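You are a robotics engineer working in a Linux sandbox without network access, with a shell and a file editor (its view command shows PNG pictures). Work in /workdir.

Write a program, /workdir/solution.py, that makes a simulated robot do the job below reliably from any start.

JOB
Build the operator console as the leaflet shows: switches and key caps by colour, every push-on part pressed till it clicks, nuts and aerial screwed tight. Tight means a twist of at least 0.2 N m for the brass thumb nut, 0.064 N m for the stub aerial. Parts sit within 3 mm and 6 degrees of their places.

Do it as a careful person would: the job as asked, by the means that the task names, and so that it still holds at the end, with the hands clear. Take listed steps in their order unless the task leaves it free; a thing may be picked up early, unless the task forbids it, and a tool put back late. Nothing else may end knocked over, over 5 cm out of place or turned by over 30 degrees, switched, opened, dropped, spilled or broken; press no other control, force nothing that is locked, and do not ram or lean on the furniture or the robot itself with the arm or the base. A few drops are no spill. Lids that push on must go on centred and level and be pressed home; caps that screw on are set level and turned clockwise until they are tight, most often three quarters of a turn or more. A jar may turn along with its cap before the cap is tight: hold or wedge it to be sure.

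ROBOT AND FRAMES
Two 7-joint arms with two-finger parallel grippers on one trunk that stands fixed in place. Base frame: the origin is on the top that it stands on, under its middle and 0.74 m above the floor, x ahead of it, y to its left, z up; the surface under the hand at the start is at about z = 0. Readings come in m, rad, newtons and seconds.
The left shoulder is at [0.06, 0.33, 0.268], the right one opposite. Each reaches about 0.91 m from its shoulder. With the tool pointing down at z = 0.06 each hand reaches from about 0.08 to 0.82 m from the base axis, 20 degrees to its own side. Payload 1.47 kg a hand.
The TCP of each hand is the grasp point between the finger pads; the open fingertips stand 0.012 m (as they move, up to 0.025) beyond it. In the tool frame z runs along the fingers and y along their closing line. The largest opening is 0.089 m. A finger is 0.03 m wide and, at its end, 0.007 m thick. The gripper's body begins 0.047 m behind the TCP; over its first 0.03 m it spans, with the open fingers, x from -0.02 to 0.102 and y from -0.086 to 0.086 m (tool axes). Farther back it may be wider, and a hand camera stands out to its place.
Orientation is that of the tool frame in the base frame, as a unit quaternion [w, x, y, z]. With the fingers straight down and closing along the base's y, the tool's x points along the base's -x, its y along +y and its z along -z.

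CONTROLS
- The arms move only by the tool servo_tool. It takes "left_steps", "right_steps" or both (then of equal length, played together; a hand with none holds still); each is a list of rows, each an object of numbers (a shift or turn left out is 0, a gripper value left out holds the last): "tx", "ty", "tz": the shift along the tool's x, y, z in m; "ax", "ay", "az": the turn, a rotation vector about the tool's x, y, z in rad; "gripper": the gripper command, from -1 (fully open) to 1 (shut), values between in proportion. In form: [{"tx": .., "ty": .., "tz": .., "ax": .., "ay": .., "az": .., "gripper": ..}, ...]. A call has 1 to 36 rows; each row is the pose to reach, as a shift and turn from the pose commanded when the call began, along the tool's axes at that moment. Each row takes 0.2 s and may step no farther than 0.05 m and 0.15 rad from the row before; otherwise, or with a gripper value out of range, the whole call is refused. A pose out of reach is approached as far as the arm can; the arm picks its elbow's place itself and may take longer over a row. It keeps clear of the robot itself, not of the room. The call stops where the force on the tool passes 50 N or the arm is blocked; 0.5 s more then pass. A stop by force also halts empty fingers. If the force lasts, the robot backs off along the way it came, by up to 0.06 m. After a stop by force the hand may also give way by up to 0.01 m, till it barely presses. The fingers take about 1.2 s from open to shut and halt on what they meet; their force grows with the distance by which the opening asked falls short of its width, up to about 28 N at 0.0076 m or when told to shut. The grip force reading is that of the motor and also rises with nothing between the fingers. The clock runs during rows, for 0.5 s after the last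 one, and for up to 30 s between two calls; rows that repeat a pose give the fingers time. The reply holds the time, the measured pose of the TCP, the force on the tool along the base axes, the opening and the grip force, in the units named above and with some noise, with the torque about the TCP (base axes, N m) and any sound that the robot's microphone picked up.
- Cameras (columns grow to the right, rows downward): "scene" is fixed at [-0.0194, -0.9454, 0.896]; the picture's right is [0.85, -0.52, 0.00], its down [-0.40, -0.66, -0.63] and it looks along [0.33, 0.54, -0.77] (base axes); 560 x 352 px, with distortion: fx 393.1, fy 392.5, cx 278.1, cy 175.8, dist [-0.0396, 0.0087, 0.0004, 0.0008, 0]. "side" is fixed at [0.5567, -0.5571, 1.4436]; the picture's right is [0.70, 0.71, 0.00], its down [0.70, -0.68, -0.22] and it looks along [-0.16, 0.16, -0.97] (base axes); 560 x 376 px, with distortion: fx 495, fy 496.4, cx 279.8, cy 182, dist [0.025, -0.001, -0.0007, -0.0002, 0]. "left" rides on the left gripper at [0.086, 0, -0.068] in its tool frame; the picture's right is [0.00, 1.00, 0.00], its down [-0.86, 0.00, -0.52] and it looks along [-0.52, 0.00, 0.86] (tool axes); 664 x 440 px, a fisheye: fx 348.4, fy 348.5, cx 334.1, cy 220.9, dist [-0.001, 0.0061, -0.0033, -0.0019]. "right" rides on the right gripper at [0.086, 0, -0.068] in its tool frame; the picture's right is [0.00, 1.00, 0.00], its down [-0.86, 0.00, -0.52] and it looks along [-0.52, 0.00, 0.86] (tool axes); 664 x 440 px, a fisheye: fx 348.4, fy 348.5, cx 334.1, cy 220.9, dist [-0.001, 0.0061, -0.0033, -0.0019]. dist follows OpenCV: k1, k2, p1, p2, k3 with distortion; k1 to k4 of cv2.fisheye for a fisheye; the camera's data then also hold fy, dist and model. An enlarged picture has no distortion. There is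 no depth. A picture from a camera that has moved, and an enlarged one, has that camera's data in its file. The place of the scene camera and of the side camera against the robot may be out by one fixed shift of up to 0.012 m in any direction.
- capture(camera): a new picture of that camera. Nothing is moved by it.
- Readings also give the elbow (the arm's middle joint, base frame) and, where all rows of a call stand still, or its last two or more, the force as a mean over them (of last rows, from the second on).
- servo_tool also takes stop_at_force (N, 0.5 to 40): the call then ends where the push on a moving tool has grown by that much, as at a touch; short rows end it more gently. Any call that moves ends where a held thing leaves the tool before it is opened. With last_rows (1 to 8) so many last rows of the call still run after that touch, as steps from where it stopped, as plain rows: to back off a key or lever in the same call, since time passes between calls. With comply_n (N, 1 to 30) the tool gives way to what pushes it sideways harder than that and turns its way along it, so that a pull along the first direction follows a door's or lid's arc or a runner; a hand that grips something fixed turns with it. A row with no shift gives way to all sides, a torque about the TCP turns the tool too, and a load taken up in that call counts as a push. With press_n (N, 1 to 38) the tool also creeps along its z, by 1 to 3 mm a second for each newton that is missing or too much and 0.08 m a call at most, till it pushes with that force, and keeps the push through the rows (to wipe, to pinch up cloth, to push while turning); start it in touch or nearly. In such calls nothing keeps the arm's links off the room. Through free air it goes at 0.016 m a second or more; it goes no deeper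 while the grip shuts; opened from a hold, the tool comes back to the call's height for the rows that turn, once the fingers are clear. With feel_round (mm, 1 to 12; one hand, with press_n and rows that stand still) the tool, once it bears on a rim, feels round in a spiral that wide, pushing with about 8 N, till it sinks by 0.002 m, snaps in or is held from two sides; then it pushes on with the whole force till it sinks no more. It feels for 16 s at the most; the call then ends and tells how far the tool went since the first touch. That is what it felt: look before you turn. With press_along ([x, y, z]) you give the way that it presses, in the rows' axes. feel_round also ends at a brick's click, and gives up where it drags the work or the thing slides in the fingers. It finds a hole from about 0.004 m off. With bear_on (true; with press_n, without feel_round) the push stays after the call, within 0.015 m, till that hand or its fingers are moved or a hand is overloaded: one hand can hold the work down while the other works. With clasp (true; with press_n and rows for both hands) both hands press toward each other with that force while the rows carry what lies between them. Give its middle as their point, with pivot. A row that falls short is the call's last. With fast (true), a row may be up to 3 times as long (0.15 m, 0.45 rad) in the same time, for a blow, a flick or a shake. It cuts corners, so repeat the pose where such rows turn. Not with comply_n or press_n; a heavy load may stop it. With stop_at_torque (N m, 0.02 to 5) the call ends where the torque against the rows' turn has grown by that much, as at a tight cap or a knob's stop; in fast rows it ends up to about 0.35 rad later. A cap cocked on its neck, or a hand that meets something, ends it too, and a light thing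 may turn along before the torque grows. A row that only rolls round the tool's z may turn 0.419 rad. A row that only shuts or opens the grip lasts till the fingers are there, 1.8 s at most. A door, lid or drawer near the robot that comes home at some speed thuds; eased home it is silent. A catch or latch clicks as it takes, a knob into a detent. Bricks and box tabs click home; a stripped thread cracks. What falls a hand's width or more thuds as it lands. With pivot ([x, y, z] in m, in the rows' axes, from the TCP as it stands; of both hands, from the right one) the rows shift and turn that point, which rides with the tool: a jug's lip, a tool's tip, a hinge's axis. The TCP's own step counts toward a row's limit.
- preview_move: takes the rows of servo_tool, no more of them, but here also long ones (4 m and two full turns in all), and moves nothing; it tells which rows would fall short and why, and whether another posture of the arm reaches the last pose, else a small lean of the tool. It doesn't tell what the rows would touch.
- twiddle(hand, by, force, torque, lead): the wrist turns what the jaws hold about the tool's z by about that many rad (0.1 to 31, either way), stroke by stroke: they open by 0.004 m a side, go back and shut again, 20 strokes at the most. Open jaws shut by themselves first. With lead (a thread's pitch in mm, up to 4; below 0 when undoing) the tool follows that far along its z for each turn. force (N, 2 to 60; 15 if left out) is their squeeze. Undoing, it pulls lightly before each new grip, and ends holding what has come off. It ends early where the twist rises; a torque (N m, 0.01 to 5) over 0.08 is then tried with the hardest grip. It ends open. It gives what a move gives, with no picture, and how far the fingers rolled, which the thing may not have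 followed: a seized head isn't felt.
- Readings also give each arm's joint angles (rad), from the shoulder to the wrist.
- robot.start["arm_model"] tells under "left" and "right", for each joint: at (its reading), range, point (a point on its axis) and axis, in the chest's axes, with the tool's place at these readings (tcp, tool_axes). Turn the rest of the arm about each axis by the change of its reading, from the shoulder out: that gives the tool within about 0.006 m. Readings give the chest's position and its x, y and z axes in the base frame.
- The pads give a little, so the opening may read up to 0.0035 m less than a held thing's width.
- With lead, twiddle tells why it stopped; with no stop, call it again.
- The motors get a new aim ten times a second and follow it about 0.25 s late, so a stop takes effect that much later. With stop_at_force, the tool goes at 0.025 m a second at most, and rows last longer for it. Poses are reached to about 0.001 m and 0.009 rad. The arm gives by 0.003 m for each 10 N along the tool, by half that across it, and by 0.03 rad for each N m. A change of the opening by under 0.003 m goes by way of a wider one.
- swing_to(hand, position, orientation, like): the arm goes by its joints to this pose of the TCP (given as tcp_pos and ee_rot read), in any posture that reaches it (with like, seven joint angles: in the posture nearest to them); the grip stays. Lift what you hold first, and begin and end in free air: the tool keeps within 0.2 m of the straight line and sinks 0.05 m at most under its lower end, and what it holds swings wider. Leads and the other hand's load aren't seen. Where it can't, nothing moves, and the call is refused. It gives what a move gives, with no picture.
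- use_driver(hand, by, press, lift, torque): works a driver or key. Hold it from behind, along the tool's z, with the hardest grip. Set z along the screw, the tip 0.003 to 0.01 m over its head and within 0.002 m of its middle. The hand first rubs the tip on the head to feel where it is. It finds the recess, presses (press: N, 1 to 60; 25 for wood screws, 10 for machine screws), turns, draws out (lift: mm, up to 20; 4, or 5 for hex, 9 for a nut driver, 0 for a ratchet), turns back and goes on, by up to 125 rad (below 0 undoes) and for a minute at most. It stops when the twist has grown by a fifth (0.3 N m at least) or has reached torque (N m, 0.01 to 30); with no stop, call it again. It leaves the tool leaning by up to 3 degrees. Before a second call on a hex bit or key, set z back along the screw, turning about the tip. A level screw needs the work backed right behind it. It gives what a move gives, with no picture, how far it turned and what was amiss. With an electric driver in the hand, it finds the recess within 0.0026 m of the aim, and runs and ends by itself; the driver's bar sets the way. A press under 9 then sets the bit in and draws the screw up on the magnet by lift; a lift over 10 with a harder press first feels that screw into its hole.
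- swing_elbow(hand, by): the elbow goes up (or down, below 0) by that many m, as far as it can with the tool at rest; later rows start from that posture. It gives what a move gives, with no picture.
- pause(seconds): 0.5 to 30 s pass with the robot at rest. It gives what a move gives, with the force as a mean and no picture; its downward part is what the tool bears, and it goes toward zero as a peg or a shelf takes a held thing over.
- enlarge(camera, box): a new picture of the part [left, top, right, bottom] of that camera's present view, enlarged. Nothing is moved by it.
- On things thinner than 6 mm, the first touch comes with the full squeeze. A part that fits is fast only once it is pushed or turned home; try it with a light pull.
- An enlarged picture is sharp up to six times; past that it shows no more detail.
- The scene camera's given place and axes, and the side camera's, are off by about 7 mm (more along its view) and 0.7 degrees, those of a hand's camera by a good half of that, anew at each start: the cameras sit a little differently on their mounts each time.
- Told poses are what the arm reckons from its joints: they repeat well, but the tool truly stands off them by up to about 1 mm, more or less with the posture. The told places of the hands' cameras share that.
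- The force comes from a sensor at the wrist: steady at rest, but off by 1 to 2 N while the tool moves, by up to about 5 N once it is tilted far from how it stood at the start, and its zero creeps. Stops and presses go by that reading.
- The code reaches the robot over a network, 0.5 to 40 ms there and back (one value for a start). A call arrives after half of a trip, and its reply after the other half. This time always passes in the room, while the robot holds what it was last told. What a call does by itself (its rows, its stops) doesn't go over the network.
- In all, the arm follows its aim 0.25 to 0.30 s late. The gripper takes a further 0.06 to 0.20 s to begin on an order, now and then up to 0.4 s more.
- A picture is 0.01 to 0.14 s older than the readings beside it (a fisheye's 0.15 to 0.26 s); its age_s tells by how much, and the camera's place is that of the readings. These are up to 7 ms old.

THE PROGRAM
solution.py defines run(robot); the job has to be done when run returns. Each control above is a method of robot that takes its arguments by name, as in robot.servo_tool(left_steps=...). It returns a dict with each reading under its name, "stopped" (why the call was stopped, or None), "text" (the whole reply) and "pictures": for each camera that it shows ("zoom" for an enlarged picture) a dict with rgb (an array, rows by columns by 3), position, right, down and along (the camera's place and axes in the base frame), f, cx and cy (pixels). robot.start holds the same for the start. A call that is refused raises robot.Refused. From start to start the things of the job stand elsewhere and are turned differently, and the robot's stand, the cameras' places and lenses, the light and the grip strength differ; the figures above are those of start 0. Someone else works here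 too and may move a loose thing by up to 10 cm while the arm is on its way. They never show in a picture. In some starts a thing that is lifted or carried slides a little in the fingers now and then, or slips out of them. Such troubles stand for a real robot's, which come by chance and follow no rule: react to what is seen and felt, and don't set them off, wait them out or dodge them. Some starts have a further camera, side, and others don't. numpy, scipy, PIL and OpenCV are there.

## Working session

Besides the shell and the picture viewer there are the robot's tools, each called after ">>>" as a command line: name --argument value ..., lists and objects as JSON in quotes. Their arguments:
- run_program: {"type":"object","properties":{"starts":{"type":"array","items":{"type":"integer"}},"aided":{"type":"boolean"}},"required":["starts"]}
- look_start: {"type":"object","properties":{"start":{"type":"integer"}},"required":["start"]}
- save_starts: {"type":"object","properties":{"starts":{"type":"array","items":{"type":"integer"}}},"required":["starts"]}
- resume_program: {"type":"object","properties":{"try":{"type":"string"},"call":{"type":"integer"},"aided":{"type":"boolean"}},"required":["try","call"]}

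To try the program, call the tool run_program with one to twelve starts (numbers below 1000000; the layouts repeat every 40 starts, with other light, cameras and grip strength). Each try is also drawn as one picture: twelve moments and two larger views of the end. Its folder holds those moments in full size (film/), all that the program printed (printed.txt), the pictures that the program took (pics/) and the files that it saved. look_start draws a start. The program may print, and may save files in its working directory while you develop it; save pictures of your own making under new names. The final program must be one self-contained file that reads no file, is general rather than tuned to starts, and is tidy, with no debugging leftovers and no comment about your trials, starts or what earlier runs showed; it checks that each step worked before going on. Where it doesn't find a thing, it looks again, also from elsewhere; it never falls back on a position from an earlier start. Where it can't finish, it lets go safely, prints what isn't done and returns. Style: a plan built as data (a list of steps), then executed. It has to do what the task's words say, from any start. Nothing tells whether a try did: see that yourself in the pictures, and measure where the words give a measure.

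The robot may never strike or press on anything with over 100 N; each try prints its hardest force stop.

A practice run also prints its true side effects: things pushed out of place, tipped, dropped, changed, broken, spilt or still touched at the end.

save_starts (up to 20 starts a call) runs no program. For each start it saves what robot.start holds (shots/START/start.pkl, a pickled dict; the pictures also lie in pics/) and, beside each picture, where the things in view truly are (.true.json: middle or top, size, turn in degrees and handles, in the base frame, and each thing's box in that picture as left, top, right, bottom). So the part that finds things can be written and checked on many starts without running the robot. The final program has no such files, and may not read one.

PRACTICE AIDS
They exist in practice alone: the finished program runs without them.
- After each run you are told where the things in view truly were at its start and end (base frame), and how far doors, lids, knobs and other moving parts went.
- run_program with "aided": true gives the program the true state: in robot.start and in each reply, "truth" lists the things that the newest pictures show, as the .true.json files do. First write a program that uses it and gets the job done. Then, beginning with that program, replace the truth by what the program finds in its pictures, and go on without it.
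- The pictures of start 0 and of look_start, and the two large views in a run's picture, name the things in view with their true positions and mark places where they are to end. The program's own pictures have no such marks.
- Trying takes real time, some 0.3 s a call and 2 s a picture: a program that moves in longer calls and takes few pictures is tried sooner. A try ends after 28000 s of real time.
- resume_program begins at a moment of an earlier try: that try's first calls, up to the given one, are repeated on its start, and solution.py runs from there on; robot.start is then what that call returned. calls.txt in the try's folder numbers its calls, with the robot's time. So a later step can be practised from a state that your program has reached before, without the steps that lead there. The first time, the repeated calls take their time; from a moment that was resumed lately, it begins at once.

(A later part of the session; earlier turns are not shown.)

```bash
cd /workdir; sed -n 380,730p src/e_job.py
```

```text
                grasp.load.stray, grasp.seating = False, seatings[0][0] + 0.3 * hand.resting
                yield grasp

    def tipping_grasps(self, hand, thing):
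        """The grasps of a toppled part from which it can be put down so that it falls a quarter turn on."""
        kind, count = thing.kind, thing.kind.turns or 16
        ahead = min(0.009, FINGER_HALF + 0.003 - kind.size[0] / 2)
        pitch = -min(0.3, (kind.tips - 0.0025) / (FINGER_HALF + ahead))
        tool = tool_at([0, 0, 0, 0, TIPPING_PITCH])
        corner = apply(tool, [-FINGER_HALF, 0, fingertip_reach(kind.widths[0])])
        for heading in yaw_of(thing.place) + np.arange(count) * 2 * np.pi / count:
            facing = Thing(thing.name, pose(*thing.middle, heading))
            if grasp := self.grasp(hand, thing, heading, pitch, -ahead, kind.widths[0]):
                points = apply(tool @ inv(tool_at(grasp.stance)) @ facing.place, kind.points)
                landing = pose(*points.mean(0)[:2], min(points[:, 2].min(), corner[2] - 0.002))
                grasp.load = Thing(kind.tipped, inv(tool) @ landing, stray=True)
                yield grasp

    def onward_grasps(self, thing, step):
        """The grasps, best first, that bring the part to its seat or, if it is toppled, nearer to upright."""
        if abs(thing.middle[2]) > MM:
            return []
        options = [grasp for hand in self.hands for grasp in (
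            self.tipping_grasps(hand, thing) if thing.kind.tipped else self.direct_grasps(hand, thing, step))]
        return sorted(options, key=lambda grasp: grasp.cost + grasp.seating)

    def any_grasps(self, thing):
        """The grasps, best first, by which the thing can at least be moved elsewhere."""
        options = [grasp for hand in self.hands for grasp in self.grasps(hand, thing, LEANING_HOLDS)]
        if all(grasp.cost > 3 for grasp in options):
            options += [grasp for hand in self.hands for grasp in self.grasps(hand, thing, CRAMPED_HOLDS, 0.007)]
        return sorted(options, key=lambda grasp: grasp.cost)

    # ---- handling

    def approach(self, thing, grasp):
        """Goes over the thing, if the grasp can be reached from there."""
        hand = grasp.hand
        self.rise(hand)
        hand.set_jaws(grasp.width + grasp.play)
        return self.go(hand, raised(grasp.stance, hover_height(thing.kind)), then=[grasp.stance])

    def pick(self, thing, choices):
        """Takes the thing by the best of the grasps that choices gives for it; returns the hand."""
        for _ in range(6):
            planned = next(iter(choices(thing)), None)
            if planned is None:
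                break
            if not self.approach(thing, planned):
                self.failed_grasps.append(planned)
                continue
            thing = self.measure(planned.hand, thing)
            for grasp in choices(thing):
                alike = grasp.hand is planned.hand and norm(wrap(grasp.stance[3:] - planned.stance[3:])) < 0.2
                if alike and grasp.cost < planned.cost + 1:
                    self.take(thing, grasp)
                    return grasp.hand
        return None

    def take(self, thing, grasp):
        hand, load = grasp.hand, grasp.load
        hand.set_jaws(grasp.width + grasp.play)
        hand.settle(raised(grasp.stance, 0.055 - thing.kind.tips))
        if not hand.follow([grasp.stance], 0.01, stop_at_force=7):
            self.failed_grasps.append(grasp)
            raise Mishap(f'the fingers met something beside the {thing.name}')
        hand.set_jaws(0)
        if not 0.72 * grasp.width < hand.opening < grasp.width + 0.0025:
            self.failed_grasps.append(grasp)
            hand.set_jaws(max(grasp.width + grasp.play, hand.opening + 0.004))
            raise Mishap(f'the fingers did not close on the {thing.name}')
        self.bench.forget([thing])
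        # The jaws centre the part and square it to themselves.
        load.place[[0, 2], 3] = (inv(hand.tool) @ tool_at(grasp.stance) @ load.place)[[0, 2], 3]
        hand.load, hand.span = load, hand.opening
        if not load.stray:
            view = hand.look(thing.middle + [0, 0, thing.kind.size[2] / 2], 0.16 if thing.kind.large else 0.05)
            load.place, load.score = self.see_load(hand, view, [])
        self.rise(hand)

    def placings(self, hand):
        """Free poses on the bench for the held part, the roomy and handy ones first."""
        load, bench = hand.load, self.bench
        here = hand.aim @ load.place
        taker = min(self.hands, key=lambda other: norm(bench.shell.middle[:2] - other.shoulder))
        spots = [np.array([x, y]) for x in np.arange(0.12, 0.5, 0.03)
                 for y in bench.shell.middle[1] + np.arange(-0.42, 0.43, 0.03)]
        spots.sort(key=lambda spot: norm(spot - here[:2, 3]) + 0.5 * norm(spot - bench.shell.middle[:2])
                   + (not 0.24 < norm(spot - taker.shoulder) < 0.62))
        footprint = load_spheres(load.name, np.eye(4))
        for room in (0.029, 0.018, 0.008):
            for spot in spots:
                for yaw in yaw_of(here) + np.array([0, 1, -1, 2, -2, 3, -3, 4]) * np.pi / 4:
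                    thing = Thing(load.name, pose(*spot, 0, yaw), stray=load.stray and not load.kind.large)
                    stance = stance_of(thing.place @ inv(load.place))
                    path = np.array([raised(stance, by) for by in (0, 0.03, carry_height(load.kind))])
                    if hand.reach_to_spare(path) < 0.015:
                        continue
                    if bench.clearances(apply(thing.place, footprint[None, :, :3]), footprint[:, 3])[0] < room:
                        if load.kind.large:
                            continue
                        break
                    if self.gaps(hand, path, hand.span + JAW_PLAY).min() > min(room, ROOMY):
                        yield thing, stance
                        if not load.kind.turns:
                            break

    def set_down(self, hand):
        """Stands the held part on a free spot, if possible one from which it can go to its seat."""
        step = next(step for step in PLAN if step.part == hand.load.part)
        for choosy in (True, False):
            for thing, stance in islice(self.placings(hand), 60):
                if choosy and not any(grasp.cost < 1.5 for grasp in self.onward_grasps(thing, step)):
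                    continue
                if self.go(hand, raised(stance, carry_height(thing.kind)), then=[stance]):
                    if not hand.follow([raised(stance, 0.015)], 0.01, stop_at_force=5):
                        self.bench.things.append(Thing('clutter', thing.place, 0))
                        continue
                    hand.follow([raised(stance, -0.003)], 0.002, stop_at_force=3)
                    hand.let_go(JAW_PLAY)
                    self.bench.things.append(thing)
                    self.rise(hand)
                    return
        raise Impasse(f'there is no room to put the {hand.load.name} down')

    def make_room(self, thing):
        """Moves the nearest other part away from the thing."""
        near = [other for other in self.bench.near(thing.middle, 0.09) if other is not thing and other.kind.tips]
        for other in sorted(near, key=lambda other: norm(other.middle - thing.middle)):
            if hand := self.pick(other, self.any_grasps):
                self.set_down(hand)
                return
        view = self.observe(thing.middle, 0.24)
        if view and not thing.kind.large:
            self.bench.review(view, thing.middle, 0.12)

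    def fetch(self, step):
        """Gets the step's part into a hand that can seat it, by way of the bench if need be."""
        for _ in range(6):
            thing, hand = self.find(step.part), None
            onward = self.onward_grasps(thing, step)
            if onward and (onward[0].cost < 2.5 or all(onward[0].cost < grasp.cost + 1 for grasp in self.any_grasps(thing))):
                if thing.kind.large:
                    # A large part in the hand hides its seat, so that is looked at beforehand.
                    self.inspect_seat(onward[0], step)
                hand = self.pick(thing, lambda thing: self.onward_grasps(thing, step))
                if hand and not hand.load.stray:
                    return hand
            if hand := hand or self.pick(self.find(step.part), self.any_grasps):
                self.set_down(hand)
            else:
                self.make_room(self.find(step.part))
        self.bench.forget([thing for thing in self.bench.named(step.part) if thing.score < QUITE_SURE])
        raise Mishap(f'no good hold on the {step.part} was found')

    # ---- fitting

    def inspect_seat(self, grasp, step):
        hand, stance = grasp.hand, self.seatings(grasp.hand, step, grasp.load, grasp.width)[0][1]
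        self.rise(hand)
        hand.set_jaws(WIDEST)
        if self.go(hand, raised(stance, 0.075)):
            self.locate(hand.look(self.bench.shell.middle, 0.16), step)

    def line_up(self, hand, step):
        """Brings the held part over its seat, looks at both, and returns the stance that seats it."""
        bench, load = self.bench, hand.load
        lift = max(step.travel + 0.016, 0.028)
        for _, stance in self.seatings(hand, step, load, hand.span)[:4]:
            if self.go(hand, raised(stance, max(lift, carry_height(load.kind) - step.place[2, 3])), then=[stance]):
                break
        else:
            raise Mishap(f'the seat of the {step.part} cannot be reached')
        if load.kind.large:
            self.check_hold(hand, hand.look((hand.tool @ load.place)[:3, 3], 0.12))
        hand.move(raised(stance, lift))
        seated = inv(bench.shell.place) @ tool_at(stance) @ load.place
        view = hand.look(apply(bench.shell.place, seated[:3, 3]) + [0, 0, lift / 2], 0.16 if load.kind.large else 0.065)
        held = self.check_hold(hand, view)
        if not load.kind.large:
            self.locate(view, step, [(load.kind.solids, view.tool @ held)])
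            held, _ = self.see_load(hand, view, bench.console())
        # The pose of the hold is made up for by shifting and turning only; the pitch stays as it is.
        return np.r_[stance_of(bench.shell.place @ seated @ inv(held))[:4], stance[4]]

    def lower(self, hand, step, stance):
        """Lowers the held part into its guide, feeling round for it if need be; returns whether it is in."""
        hand.clicked = False
        hand.settle(raised(stance, step.travel + 0.0025))
        say('over', hand, stance)
        hand.follow([raised(stance, -0.003)], 0.0015, stop_at_force=3)
        say('touch', hand, stance)
        if not hand.clicked:
            hand.press(4 if step.fixing == 'screw' else 7)
            say('press', hand, stance)
        allowed = {'click': step.travel / 2 - 0.0005, 'lay': 0.0016, 'screw': step.thread + 0.0029}[step.fixing]
        if not hand.clicked and hand.tool[2, 3] - stance[2] > allowed:
            hand.press(9, feel_round=3)
            say('felt', hand, stance)
        return hand.clicked or hand.tool[2, 3] - stance[2] < allowed

    @staticmethod
    def back_away(hand, stance):
        """Lets go of the part that was seated in this stance, and rises off it."""
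        if hand.load:
            hand.let_go(0.006)
        hand.follow([raised(hand.stance, stance[2] + 0.035 - hand.stance[2])], 0.01)

    def press_home(self, hand, step, stance):
        """Presses the entered part till it clicks and stays: in the grip, or else on its top with shut fingers."""
        for force in (13, 20):
            if not hand.clicked:
                hand.press(force)
                say(f'press{force}', hand, stance)
        hand.ease_off()
        self.back_away(hand, stance)
        part, opening = Thing(step.part, self.bench.shell.place @ step.place), hand.opening
        top = np.r_[stance[:2], part.middle[2] + part.kind.size[2] + fingertip_reach(0), stance[3:]]
        for forces in ((6, 12, 20), (12, 20, 28)):
            if not hand.clicked:
                hand.move(raised(top, 0.012), shift=0.01)
                hand.set_jaws(0.001)
                hand.follow([raised(top, -0.003)], 0.002, stop_at_force=3)
                say('top', hand, top)
                for force in forces:
                    if not hand.clicked and hand.tool[2, 3] > top[2] - 0.0025:
                        hand.press(force)
                        say(f'top{force}', hand, top)
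                hand.ease_off()
                hand.move(raised(top, 0.012), shift=0.01)
                hand.set_jaws(opening)
        if not hand.clicked:
            raise Loss(part)

    def screw_on(self, hand, step, stance):
        """Turns the part till it is tight; one that binds too early is undone. Returns whether it is on."""
        load, axis, turned = hand.load, np.r_[hand.tool[:2, 3], stance[2:]], 0.0
        hand.load = None
        for _ in range(9):
            rolled, tight = hand.turn(10, step.lead, 1.5 * step.torque)
            turned += rolled
            say('turn', hand, axis)
            if hand.opening < hand.span / 2:
                raise Loss(Thing(step.part, self.bench.shell.place @ step.place))
            if tight:
                break
            # The hand drifts a little with each stroke.
            hand.settle(raised(axis, max(step.thread - turned / (2 * np.pi) * step.lead * MM, 0)))
        if tight and turned > 0.7 * 2 * np.pi * step.turns:
            return True
        for _ in range(3):
            hand.turn(-min(turned + 2 * np.pi, 25), -step.lead, 3 * step.torque)
            say('undo', hand, axis)
            if hand.opening < hand.span + 0.002:
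                break
        else:
            hand.set_jaws(0)
        hand.load = load
        return False

    def fit(self, hand, step):
        """Fits the held part, taking aim afresh if it does not go on."""
        for _ in range(3):
            stance = self.line_up(hand, step)
            entered = self.lower(hand, step, stance)
            if entered and step.fixing == 'click':
                return self.press_home(hand, step, stance)
            hand.ease_off()
            if entered and (step.fixing == 'lay' or self.screw_on(hand, step, stance)):
                return self.back_away(hand, stance)
            hand.move(raised(hand.stance, step.travel + 0.005), shift=0.004, stop_at_force=8)
        raise Mishap(f'the {step.part} did not go on')

    def shows_seated(self, view, step):
        bench, kind = self.bench, KINDS[step.part]
        if not kind.large:
            with suppress(Loss):
                self.locate(view, step, [(kind.solids, bench.shell.place @ step.place)])
        seat = bench.shell.place @ step.place
        spread = [0.002, 0.002, 0.005, 0.02, 0.02, 0.02] if kind.large else [3e-4, 3e-4, 0.005, 1e-3, 1e-3, 0.02]
        place, agreed = align([view], [(kind.solids, seat)], spread, 0.005, 0.003 if kind.large else 0.001, bench.console())
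        trace('after', agreed, step_of(inv(seat) @ place), view=view, bodies=[(kind.solids, place)])
        return agreed > 0.4 and norm((place[:3, 3] - seat[:3, 3]) / [0.003, 0.003, 0.004]) < 1

    def check_seat(self, hand, step):
        """Sees, from elsewhere too if need be, that the fitted part has stayed on its seat."""
        part = Thing(step.part, self.bench.shell.place @ step.place)
        if self.shows_seated(hand.look(part.middle + [0, 0, 0.01], 0.16 if part.kind.large else 0.065), step):
            return
        for aside in ((-0.08, 0), (0, 0.08), (0, -0.08)):
            view = self.observe(part.middle[:2] + aside, 0.28)
            if view and self.shows_seated(view, step):
                return
        raise Loss(part)

    def carry_out(self, step):
        """Does one step of the plan, starting afresh from what is seen whenever it goes amiss."""
        bench, lost, fast = self.bench, None, False
        for _ in range(ATTEMPTS):
            try:
                for hand in self.hands:
                    if hand.load:
                        self.set_down(hand)
                if lost:
                    self.find_again(lost)
                    lost = None
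                # A part that was felt to go home, and then turns up on its seat, is not pulled at.
                if not (fast and (seated := bench.on_seat(step))):
                    fast, seated = False, []
                    hand = self.fetch(step)
                    self.fit(hand, step)
                    fast = step.fixing != 'lay'
                    self.check_seat(hand, step)
                bench.forget(seated)
                bench.fitted.append(Thing(step.part, step.place))
                return
            except (Mishap, self.robot.Refused) as mishap:
                print(f'{step.part}: {mishap}')
                trace('MISHAP', mishap)
                if isinstance(mishap, Loss):
                    lost = mishap.thing
        raise Impasse(f'the {step.part} could not be fitted')

    def withdraw(self):
        """Puts down whatever is still held and takes both hands clear."""
        for hand in self.hands:
            try:
                if hand.load:
                    self.set_down(hand)
                self.park(hand)
            except (Mishap, Impasse, self.robot.Refused) as trouble:
                print(f'While withdrawing: {trouble}')


def run(robot):
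    builder, undone = Builder(robot), list(PLAN)
    try:
        builder.prepare()
        while undone:
            builder.carry_out(undone[0])
            undone.pop(0)
    except (Mishap, Impasse, robot.Refused) as trouble:
        print(f'Stopped: {trouble}. Not fitted: {", ".join(step.part for step in undone)}.')
    else:
        print('The console is built.')
    builder.withdraw()
```

```bash
cd /workdir; cat src/b_vision.py
```

```text
# ------------------------------------------------------------------------------ vision

def level(shift, turn):
    """How far the pose of a thing that stands level may be off: x, y, z and three turns."""
    return [shift, shift, 1e-5, 1e-5, 1e-5, turn]


ON_BENCH = level(0.01, 0.15)
ASKEW = [0.01, 0.01, 0.02, 0.15, 0.15, 0.15]


def fingertip_reach(opening):
    """How far the fingertips stand beyond the TCP; the fingers swing on 55 mm links."""
    return np.sqrt(0.055 ** 2 - ((opening - 0.018) / 2) ** 2) - 0.030


def finger_solids(opening):
    tip, half = fingertip_reach(opening) / MM, opening / MM / 2
    return [Solid('black', (tip - back, tip - front), (31, thick), (0, side * (half + thick / 2)))
            for side in (1, -1) for front, back, thick in ((0, 14, 7.5), (14, 45, 16))]


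class View:
    """An enlarged picture of a hand camera, with the camera's place corrected by its mount."""

    def __init__(self, picture, tool, opening, lens):
        self.image = cv2.GaussianBlur(picture['rgb'].astype(np.float32), (0, 0), 0.8)
        self.focal, self.centre = picture['f'], np.array([picture['cx'], picture['cy']])
        self.lens, self.tool = lens, tool
        self.fingers = finger_solids(opening), tool

    @property
    def camera(self):
        return self.tool @ self.lens.mount

    @property
    def eye(self):
        return self.camera[:3, 3]

    def pixels(self, points):
        local = apply(inv(self.camera), points)
        return local[..., :2] / np.maximum(local[..., 2:], 1e-3) * self.focal + self.centre

    def rays(self, pixels):
        return np.c_[(pixels - self.centre) / self.focal, np.ones(len(pixels))] @ self.camera[:3, :3].T

    def colours(self, pixels):
        pixels = pixels.astype(np.float32)
        return cv2.remap(self.image, pixels[..., 0], pixels[..., 1], cv2.INTER_LINEAR,
                         borderMode=cv2.BORDER_REPLICATE) / self.lens.grey

    def frames(self, pixels, border=5):
        return ((pixels > border) & (pixels < np.array(self.image.shape[1::-1]) - border)).all(1)

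    def sees(self, points, screens=(), border=5):
        """Which of the points lie in the picture, hidden by neither fingers nor screens."""
        inside = self.frames(self.pixels(points), border)
        inside[inside] = cast([self.fingers, *screens], self.eye, points[inside] - self.eye)[0] > 1
        return inside


class Lens:
    """What is known of a hand camera: its place on the tool and how it sees the bench's grey."""
    TILT = np.radians(31.15)
    NOMINAL = np.array([[0, -np.cos(TILT), -np.sin(TILT), 0.0866], [1, 0, 0, 0],
                        [0, -np.sin(TILT), np.cos(TILT), -0.0684], [0, 0, 0, 1]])

    def __init__(self):
        self.mount = self.NOMINAL
        self.grey = np.full(3, 100.0)


def features(colours):
    """Lightness and two hue channels; a change of light mostly just shifts the first."""
    red, green, blue = np.moveaxis(np.asarray(colours), -1, 0)
    total = red + green + blue + 0.4
    return np.stack([np.log(total), 3 * (red - green) / total, 3 * (green - blue) / total],
                    -1).astype(np.float32)


def grid(middle, half, pitch, height=0.0):
    """A level square of points about a middle."""
    offsets = np.arange(-round(half / pitch), round(half / pitch) + 1) * pitch
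    x, y = np.meshgrid(middle[0] + offsets, middle[1] + offsets, indexing='ij')
    return np.stack([x, y, 0 * x + height], -1)


def render(scene, eye, points, rim):
    """The features that a scene shows on a grid of points, and a mask that ends a rim past it."""
    rays, pitch = points.reshape(-1, 3) - eye, norm(points[0, 1] - points[0, 0])
    depth, colours = cast(scene, eye, rays)
    heights = np.maximum(eye[2] + rays[:, 2] * depth, 0).reshape(points.shape[:2])
    sunk = np.maximum(cv2.GaussianBlur(heights, (0, 0), 0.005 / pitch) - heights, 0)
    shadow = 1 - 0.45 * np.tanh(sunk / 0.004)
    picture = cv2.GaussianBlur(colours.reshape(points.shape) * shadow[..., None], (0, 0), 0.7)
    away = cv2.distanceTransform((heights == 0).astype(np.uint8), cv2.DIST_L2, 3) * pitch
    return features(picture), (away <= rim).astype(np.float32)


def likeness(seen, pattern, mask):
    """How well the pattern agrees with what is seen, for each shift: 1 is perfect."""
    def gather(image, kernel):
        return cv2.matchTemplate(image, kernel, cv2.TM_CCORR)

    count, weight = mask.sum(), mask[..., None]
    pattern = (pattern - (pattern * weight).sum((0, 1)) / count) * weight
    spread = gather((seen ** 2).sum(-1), mask)
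    spread -= sum(gather(channel, mask) ** 2 for channel in cv2.split(seen)) / count
    return 2 * gather(seen, pattern) / (spread + (pattern ** 2).sum())


def resemblance(view, spot, name, slack=0.0):
    """The pose near a spot in which a small part best explains the picture."""
    kind, pitch, height = KINDS[name], 0.00125, spot[2] + 0.015
    half = kind.widths.max() / 2
    slack = round(max(slack, half + 0.005) / pitch)
    points = grid(spot, half + 0.02, pitch, height)
    wider = grid(spot, (len(points) // 2 + slack) * pitch, pitch, height)
    seen, best = features(view.colours(view.pixels(wider))), Thing(name, pose(*spot), 0)
    for yaw in np.arange(0, 2 * np.pi / kind.turns - 0.01, np.pi / 10) if kind.turns else [0]:
        scores = likeness(seen, *render([(kind.solids, pose(*spot, yaw))], view.eye, points, 0.007))
        if scores.max() > best.score:
            shift = (np.array(np.unravel_index(scores.argmax(), scores.shape)) - slack) * pitch
            best = Thing(name, pose(*shift) @ pose(*spot, yaw), float(scores.max()))
        if scores.max() < 0.25 and kind.turns > 1:
            break
    return best


def recognise(view, spot, screens, names=SMALL_PARTS):
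    """The small part whose colours and edges agree best with the picture near a spot."""
    found = sorted((resemblance(view, spot, name) for name in names), key=lambda t: -t.score)
    for rank, thing in enumerate(found):
        agreed = 0
        if rank < 3 and thing.score > max(0.27, found[0].score - 0.2):
            thing.place, agreed = align([view], [thing.body], ON_BENCH, 0.003, 0.0015, screens)
        thing.score *= agreed * (0.9 if thing.kind.tipped else 1)
    return max(found, key=lambda thing: thing.score)


def novelty(view, thing, scene):
    """How much of what the scene leaves unexplained in the picture is explained by the thing."""
    points = grid(thing.middle, 0.045, 0.00125, thing.middle[2] + 0.015)
    seen, mask = features(view.colours(view.pixels(points))), render([thing.body], view.eye, points, 0.007)[1]
    without, along = (max(likeness(seen, render(bodies, view.eye, points, 0)[0], mask).item(), 0)
                      for bodies in ([view.fingers, *scene], [view.fingers, *scene, thing.body]))
    return (along - without) / (1 - without)


def striking_spots(view, middle, half):
    """Places just over the bench that are more coloured, lighter or far darker than their surroundings."""
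    points = grid(middle, half, 0.002, 0.015)
    colours = view.colours(view.pixels(points))
    around = cv2.medianBlur(np.clip(colours * 100, 0, 255).astype(np.uint8), 45) / 100
    change = features(colours) - features(around)
    vivid = norm(change[..., 1:], axis=-1) + 1.5 * np.maximum(change[..., 0], 0)
    dark = 2 * np.maximum(-change[..., 0] - 0.55, 0)
    contrast = cv2.GaussianBlur(np.minimum(vivid + dark, 1), (0, 0), 3)
    return points[(contrast > 0.12) & (contrast == cv2.dilate(contrast, np.ones((13, 13))))]


def mosaic(views, middle, half, pitch, height):
    """The bench from straight above, each place taken from the view that was nearest over it."""
    points = grid(middle, half, pitch, height)
    colours, nearest = np.ones(points.shape, np.float32), np.full(points.shape[:2], np.inf)
    for view in views:
        away = norm(points - view.eye, axis=-1)
        use = view.sees(points.reshape(-1, 3)).reshape(away.shape) & (away < nearest)
        colours[use], nearest[use] = view.colours(view.pixels(points))[use], away[use]
    return points, cv2.GaussianBlur(features(colours), (0, 0), 1.0)


def guesses(name, points, seen, yaws, allowed, stress):
    """The likeliest distinct poses of a large thing in a mosaic, with the channels stressed."""
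    pitch = norm(points[0, 1] - points[0, 0])
    half = norm(KINDS[name].solids[0].walls[0][0]) + 0.025
    cells = grid((0, 0), half, pitch / 2)
    pattern, mask = render([(KINDS[name].solids, np.eye(4))], np.array([0, 0, 9.0]), cells, 0.02)
    radius, found = len(mask) // 4, []
    pattern = cv2.GaussianBlur(pattern, (0, 0), 2.5) * np.float32(stress)
    seen = np.pad(seen, [(radius, radius)] * 2 + [(0, 0)], mode='edge') * np.float32(stress)
    for yaw in yaws:
        turn = cv2.getRotationMatrix2D((len(mask) // 2,) * 2, np.degrees(yaw), 0.5)
        turn[:, 2] += radius - len(mask) // 2
        turned = (cv2.warpAffine(image, turn, (2 * radius + 1,) * 2) for image in (pattern, mask))
        scores = likeness(seen, *turned) * allowed
        spot = points.reshape(-1, 3)[scores.argmax()]
        found.append(Thing(name, pose(*spot, yaw), float(scores.max())))
    distinct = []
    for thing in sorted(found, key=lambda thing: -thing.score):
        steps = [step_of(inv(other.place) @ thing.place) for other in distinct]
        if all(norm(step[:2]) > 0.04 or abs(step[5]) > 0.4 for step in steps):
            distinct.append(thing)
    return distinct[:4]


def leaflet_pose(views, guess):
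    """The pose near the guess in which the leaflet's face has paper inside its outline and none outside."""
    up = np.array([0, 0.503, 0.864])
    rim = [([x, -0.097, 0], up) for x in np.linspace(-0.2, 0.2, 12)]
    rim += [([side * 0.211, -0.097, 0] + up * height, np.array([-side, 0, 0]))
            for side in (1, -1) for height in np.linspace(0.015, 0.15, 6)]
    probes = np.array([[point + side * depth * inward for point, inward in rim for depth in (0.003, 0.009, 0.027)]
                       for side in (1, -1)])
    papers = [cv2.morphologyEx(np.clip((view.image / view.lens.grey).mean(-1), 1.1, 1.6), cv2.MORPH_CLOSE,
                               np.ones((21, 21))) for view in views]
    for pitch, across in ((0.016, 0.016), (0.004, 0.012), (0.0015, 0.002)):
        places = np.array([guess @ pose(x * across, y * pitch, 0, turn * 3 * pitch)
                           for x in range(-9, 10) for y in range(-6, 7) for turn in range(-4, 5)])
        points = np.einsum('pij,skj->spki', places[:, :3, :3], probes) + places[:, None, :3, 3]
        scores = np.zeros(len(places))
        for view, paper in zip(views, papers):
            pixels = view.pixels(points).reshape(-1, 2)
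            shown = view.frames(pixels).reshape(points.shape[:3]).all(0)
            columns, rows = np.clip(pixels, 0, np.array(paper.shape[::-1]) - 1).astype(int).T
            scores += (np.subtract(*paper[rows, columns].reshape(points.shape[:3])) * shown).mean(1)
        guess = places[scores.argmax()]
    return guess


def expected_edges(view, bodies, others, gap):
    """Visible edge points of the bodies, with their pixels, normals and steps in colour."""
    points, directions = [], []
    for solids, place in bodies:
        for solid in solids:
            local, ways = solid.outline(apply(inv(place), view.eye), gap)
            points.append(apply(place, local))
            directions.append(ways @ place[:3, :3].T)
    points, directions = np.vstack(points), np.vstack(directions)
    pixels, depth = view.pixels(points), apply(inv(view.camera), points)[:, 2]
    along = (view.pixels(points + 1e-4 * directions) - pixels) * (depth / view.focal / 1e-4)[:, None]
    keep = view.frames(pixels) & (norm(along, axis=1) > 0.25)
    points, pixels, depth, along = points[keep], pixels[keep], depth[keep], along[keep]
    normals = along[:, ::-1] * [-1, 1] / norm(along, axis=1)[:, None]
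    aside = normals * (0.00025 * view.focal / depth)[:, None]
    sides = np.vstack([pixels - aside, pixels + aside])
    met, colours = cast([*bodies, *others, view.fingers], view.eye, view.rays(sides))
    colours[np.isinf(met)] = 0.75
    steps = np.subtract(*np.split(stress_hue(colours), 2)[::-1])
    keep = (np.abs(np.minimum(*np.split(met, 2)) - depth) < 0.004) & (norm(steps, axis=1) > 0.17)
    return points[keep], pixels[keep], normals[keep], steps[keep]


def stress_hue(colours):
    return colours - 0.6 * colours.mean(-1, keepdims=True)


def find_edges(view, pixels, normals, steps, reach):
    """How far along its normal each edge truly lies (in pixels), and whether it was seen."""
    offsets = np.arange(-np.ceil(reach) - 2, np.ceil(reach) + 3)
    lines = pixels[:, None] + offsets[:, None] * normals[:, None]
    along = normals[:, None, ::-1] * [1.5, -1.5]
    profile = stress_hue(sum(view.colours(lines + side * along) for side in (-1, 0, 1)) / 3)
    slope = np.einsum('nkc,nc->nk', profile[:, 2:] - profile[:, :-2], steps)
    slope /= 2 * (steps ** 2).sum(1)[:, None]
    before, middle, after = slope[:, :-2], slope[:, 1:-1], slope[:, 2:]
    peaks = middle * (middle >= before) * (middle > after) * (middle > 0.04)
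    best = (peaks * np.exp(-0.5 * (offsets[2:-2] / reach) ** 2)).argmax(1)
    at = np.arange(len(best)), best
    between = (before - after)[at] / np.minimum(2 * (before + after - 2 * middle)[at], -1e-9)
    return offsets[2:-2][best] + np.clip(between, -0.5, 0.5), peaks[at] > 0


def align(views, bodies, spread, reach, gap, others=(), mount_spread=None):
    """Fits the bodies, as one rigid whole, to the edges in the views.

    The spreads tell how far the first body's pose (and the camera's mount, which is then
    corrected too) may be off. Returns its pose and the share of edges that agree.
    """
    anchor, agreed = bodies[0][1], 0.0
    bodies = [(solids, inv(anchor) @ place) for solids, place in bodies]
    prior = np.r_[spread, np.full(6, 1e-7) if mount_spread is None else mount_spread] ** -2.0
    total = np.zeros(12)
    for span in np.geomspace(reach, 0.0006, 5):
        placed, rows = [(solids, anchor @ place) for solids, place in bodies], []
        for view in views:
            points, pixels, normals, steps = expected_edges(view, placed, others, gap)
            if len(points) == 0:
                continue
            seen = apply(inv(view.camera), points)
            scale = view.focal / seen[:, 2]
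            window = max(1.5, span * np.median(scale))
            offsets, found = find_edges(view, pixels, normals, steps, window)
            pull = np.c_[normals, -(normals * seen[:, :2]).sum(1) / seen[:, 2]] * scale[:, None]
            drag = pull @ view.camera[:3, :3].T @ anchor[:3, :3]
            rows.append(np.c_[drag, np.cross(apply(inv(anchor), points), drag), -pull,
                              -np.cross(seen, pull), offsets, found, 0 * offsets + window,
                              min(1, 100 / len(points)) / (1 + (0.0002 * scale) ** 2)])
        if not rows:
            return anchor, 0.0
        rates, (offsets, found, window, trust) = np.vstack(rows)[:, :12], np.vstack(rows)[:, 12:].T
        change = np.zeros(12)
        for narrowing in np.arange(1.5, 6):
            error = (offsets - rates @ change) / np.maximum(0.6, window / narrowing)
            weights = trust * found / (1 + error ** 2) ** 2
            change = np.linalg.solve(rates.T @ (rates * weights[:, None]) + np.diag(prior),
                                     rates.T @ (weights * offsets) - prior * total)
        total += change
        anchor = anchor @ nudge(change[:6])
        if mount_spread is not None:
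            views[0].lens.mount = views[0].lens.mount @ nudge(change[6:])
        agreed = np.mean(found * (np.abs(offsets - rates @ change) < np.maximum(1.5, 0.8 * window)))
    return anchor, agreed
```

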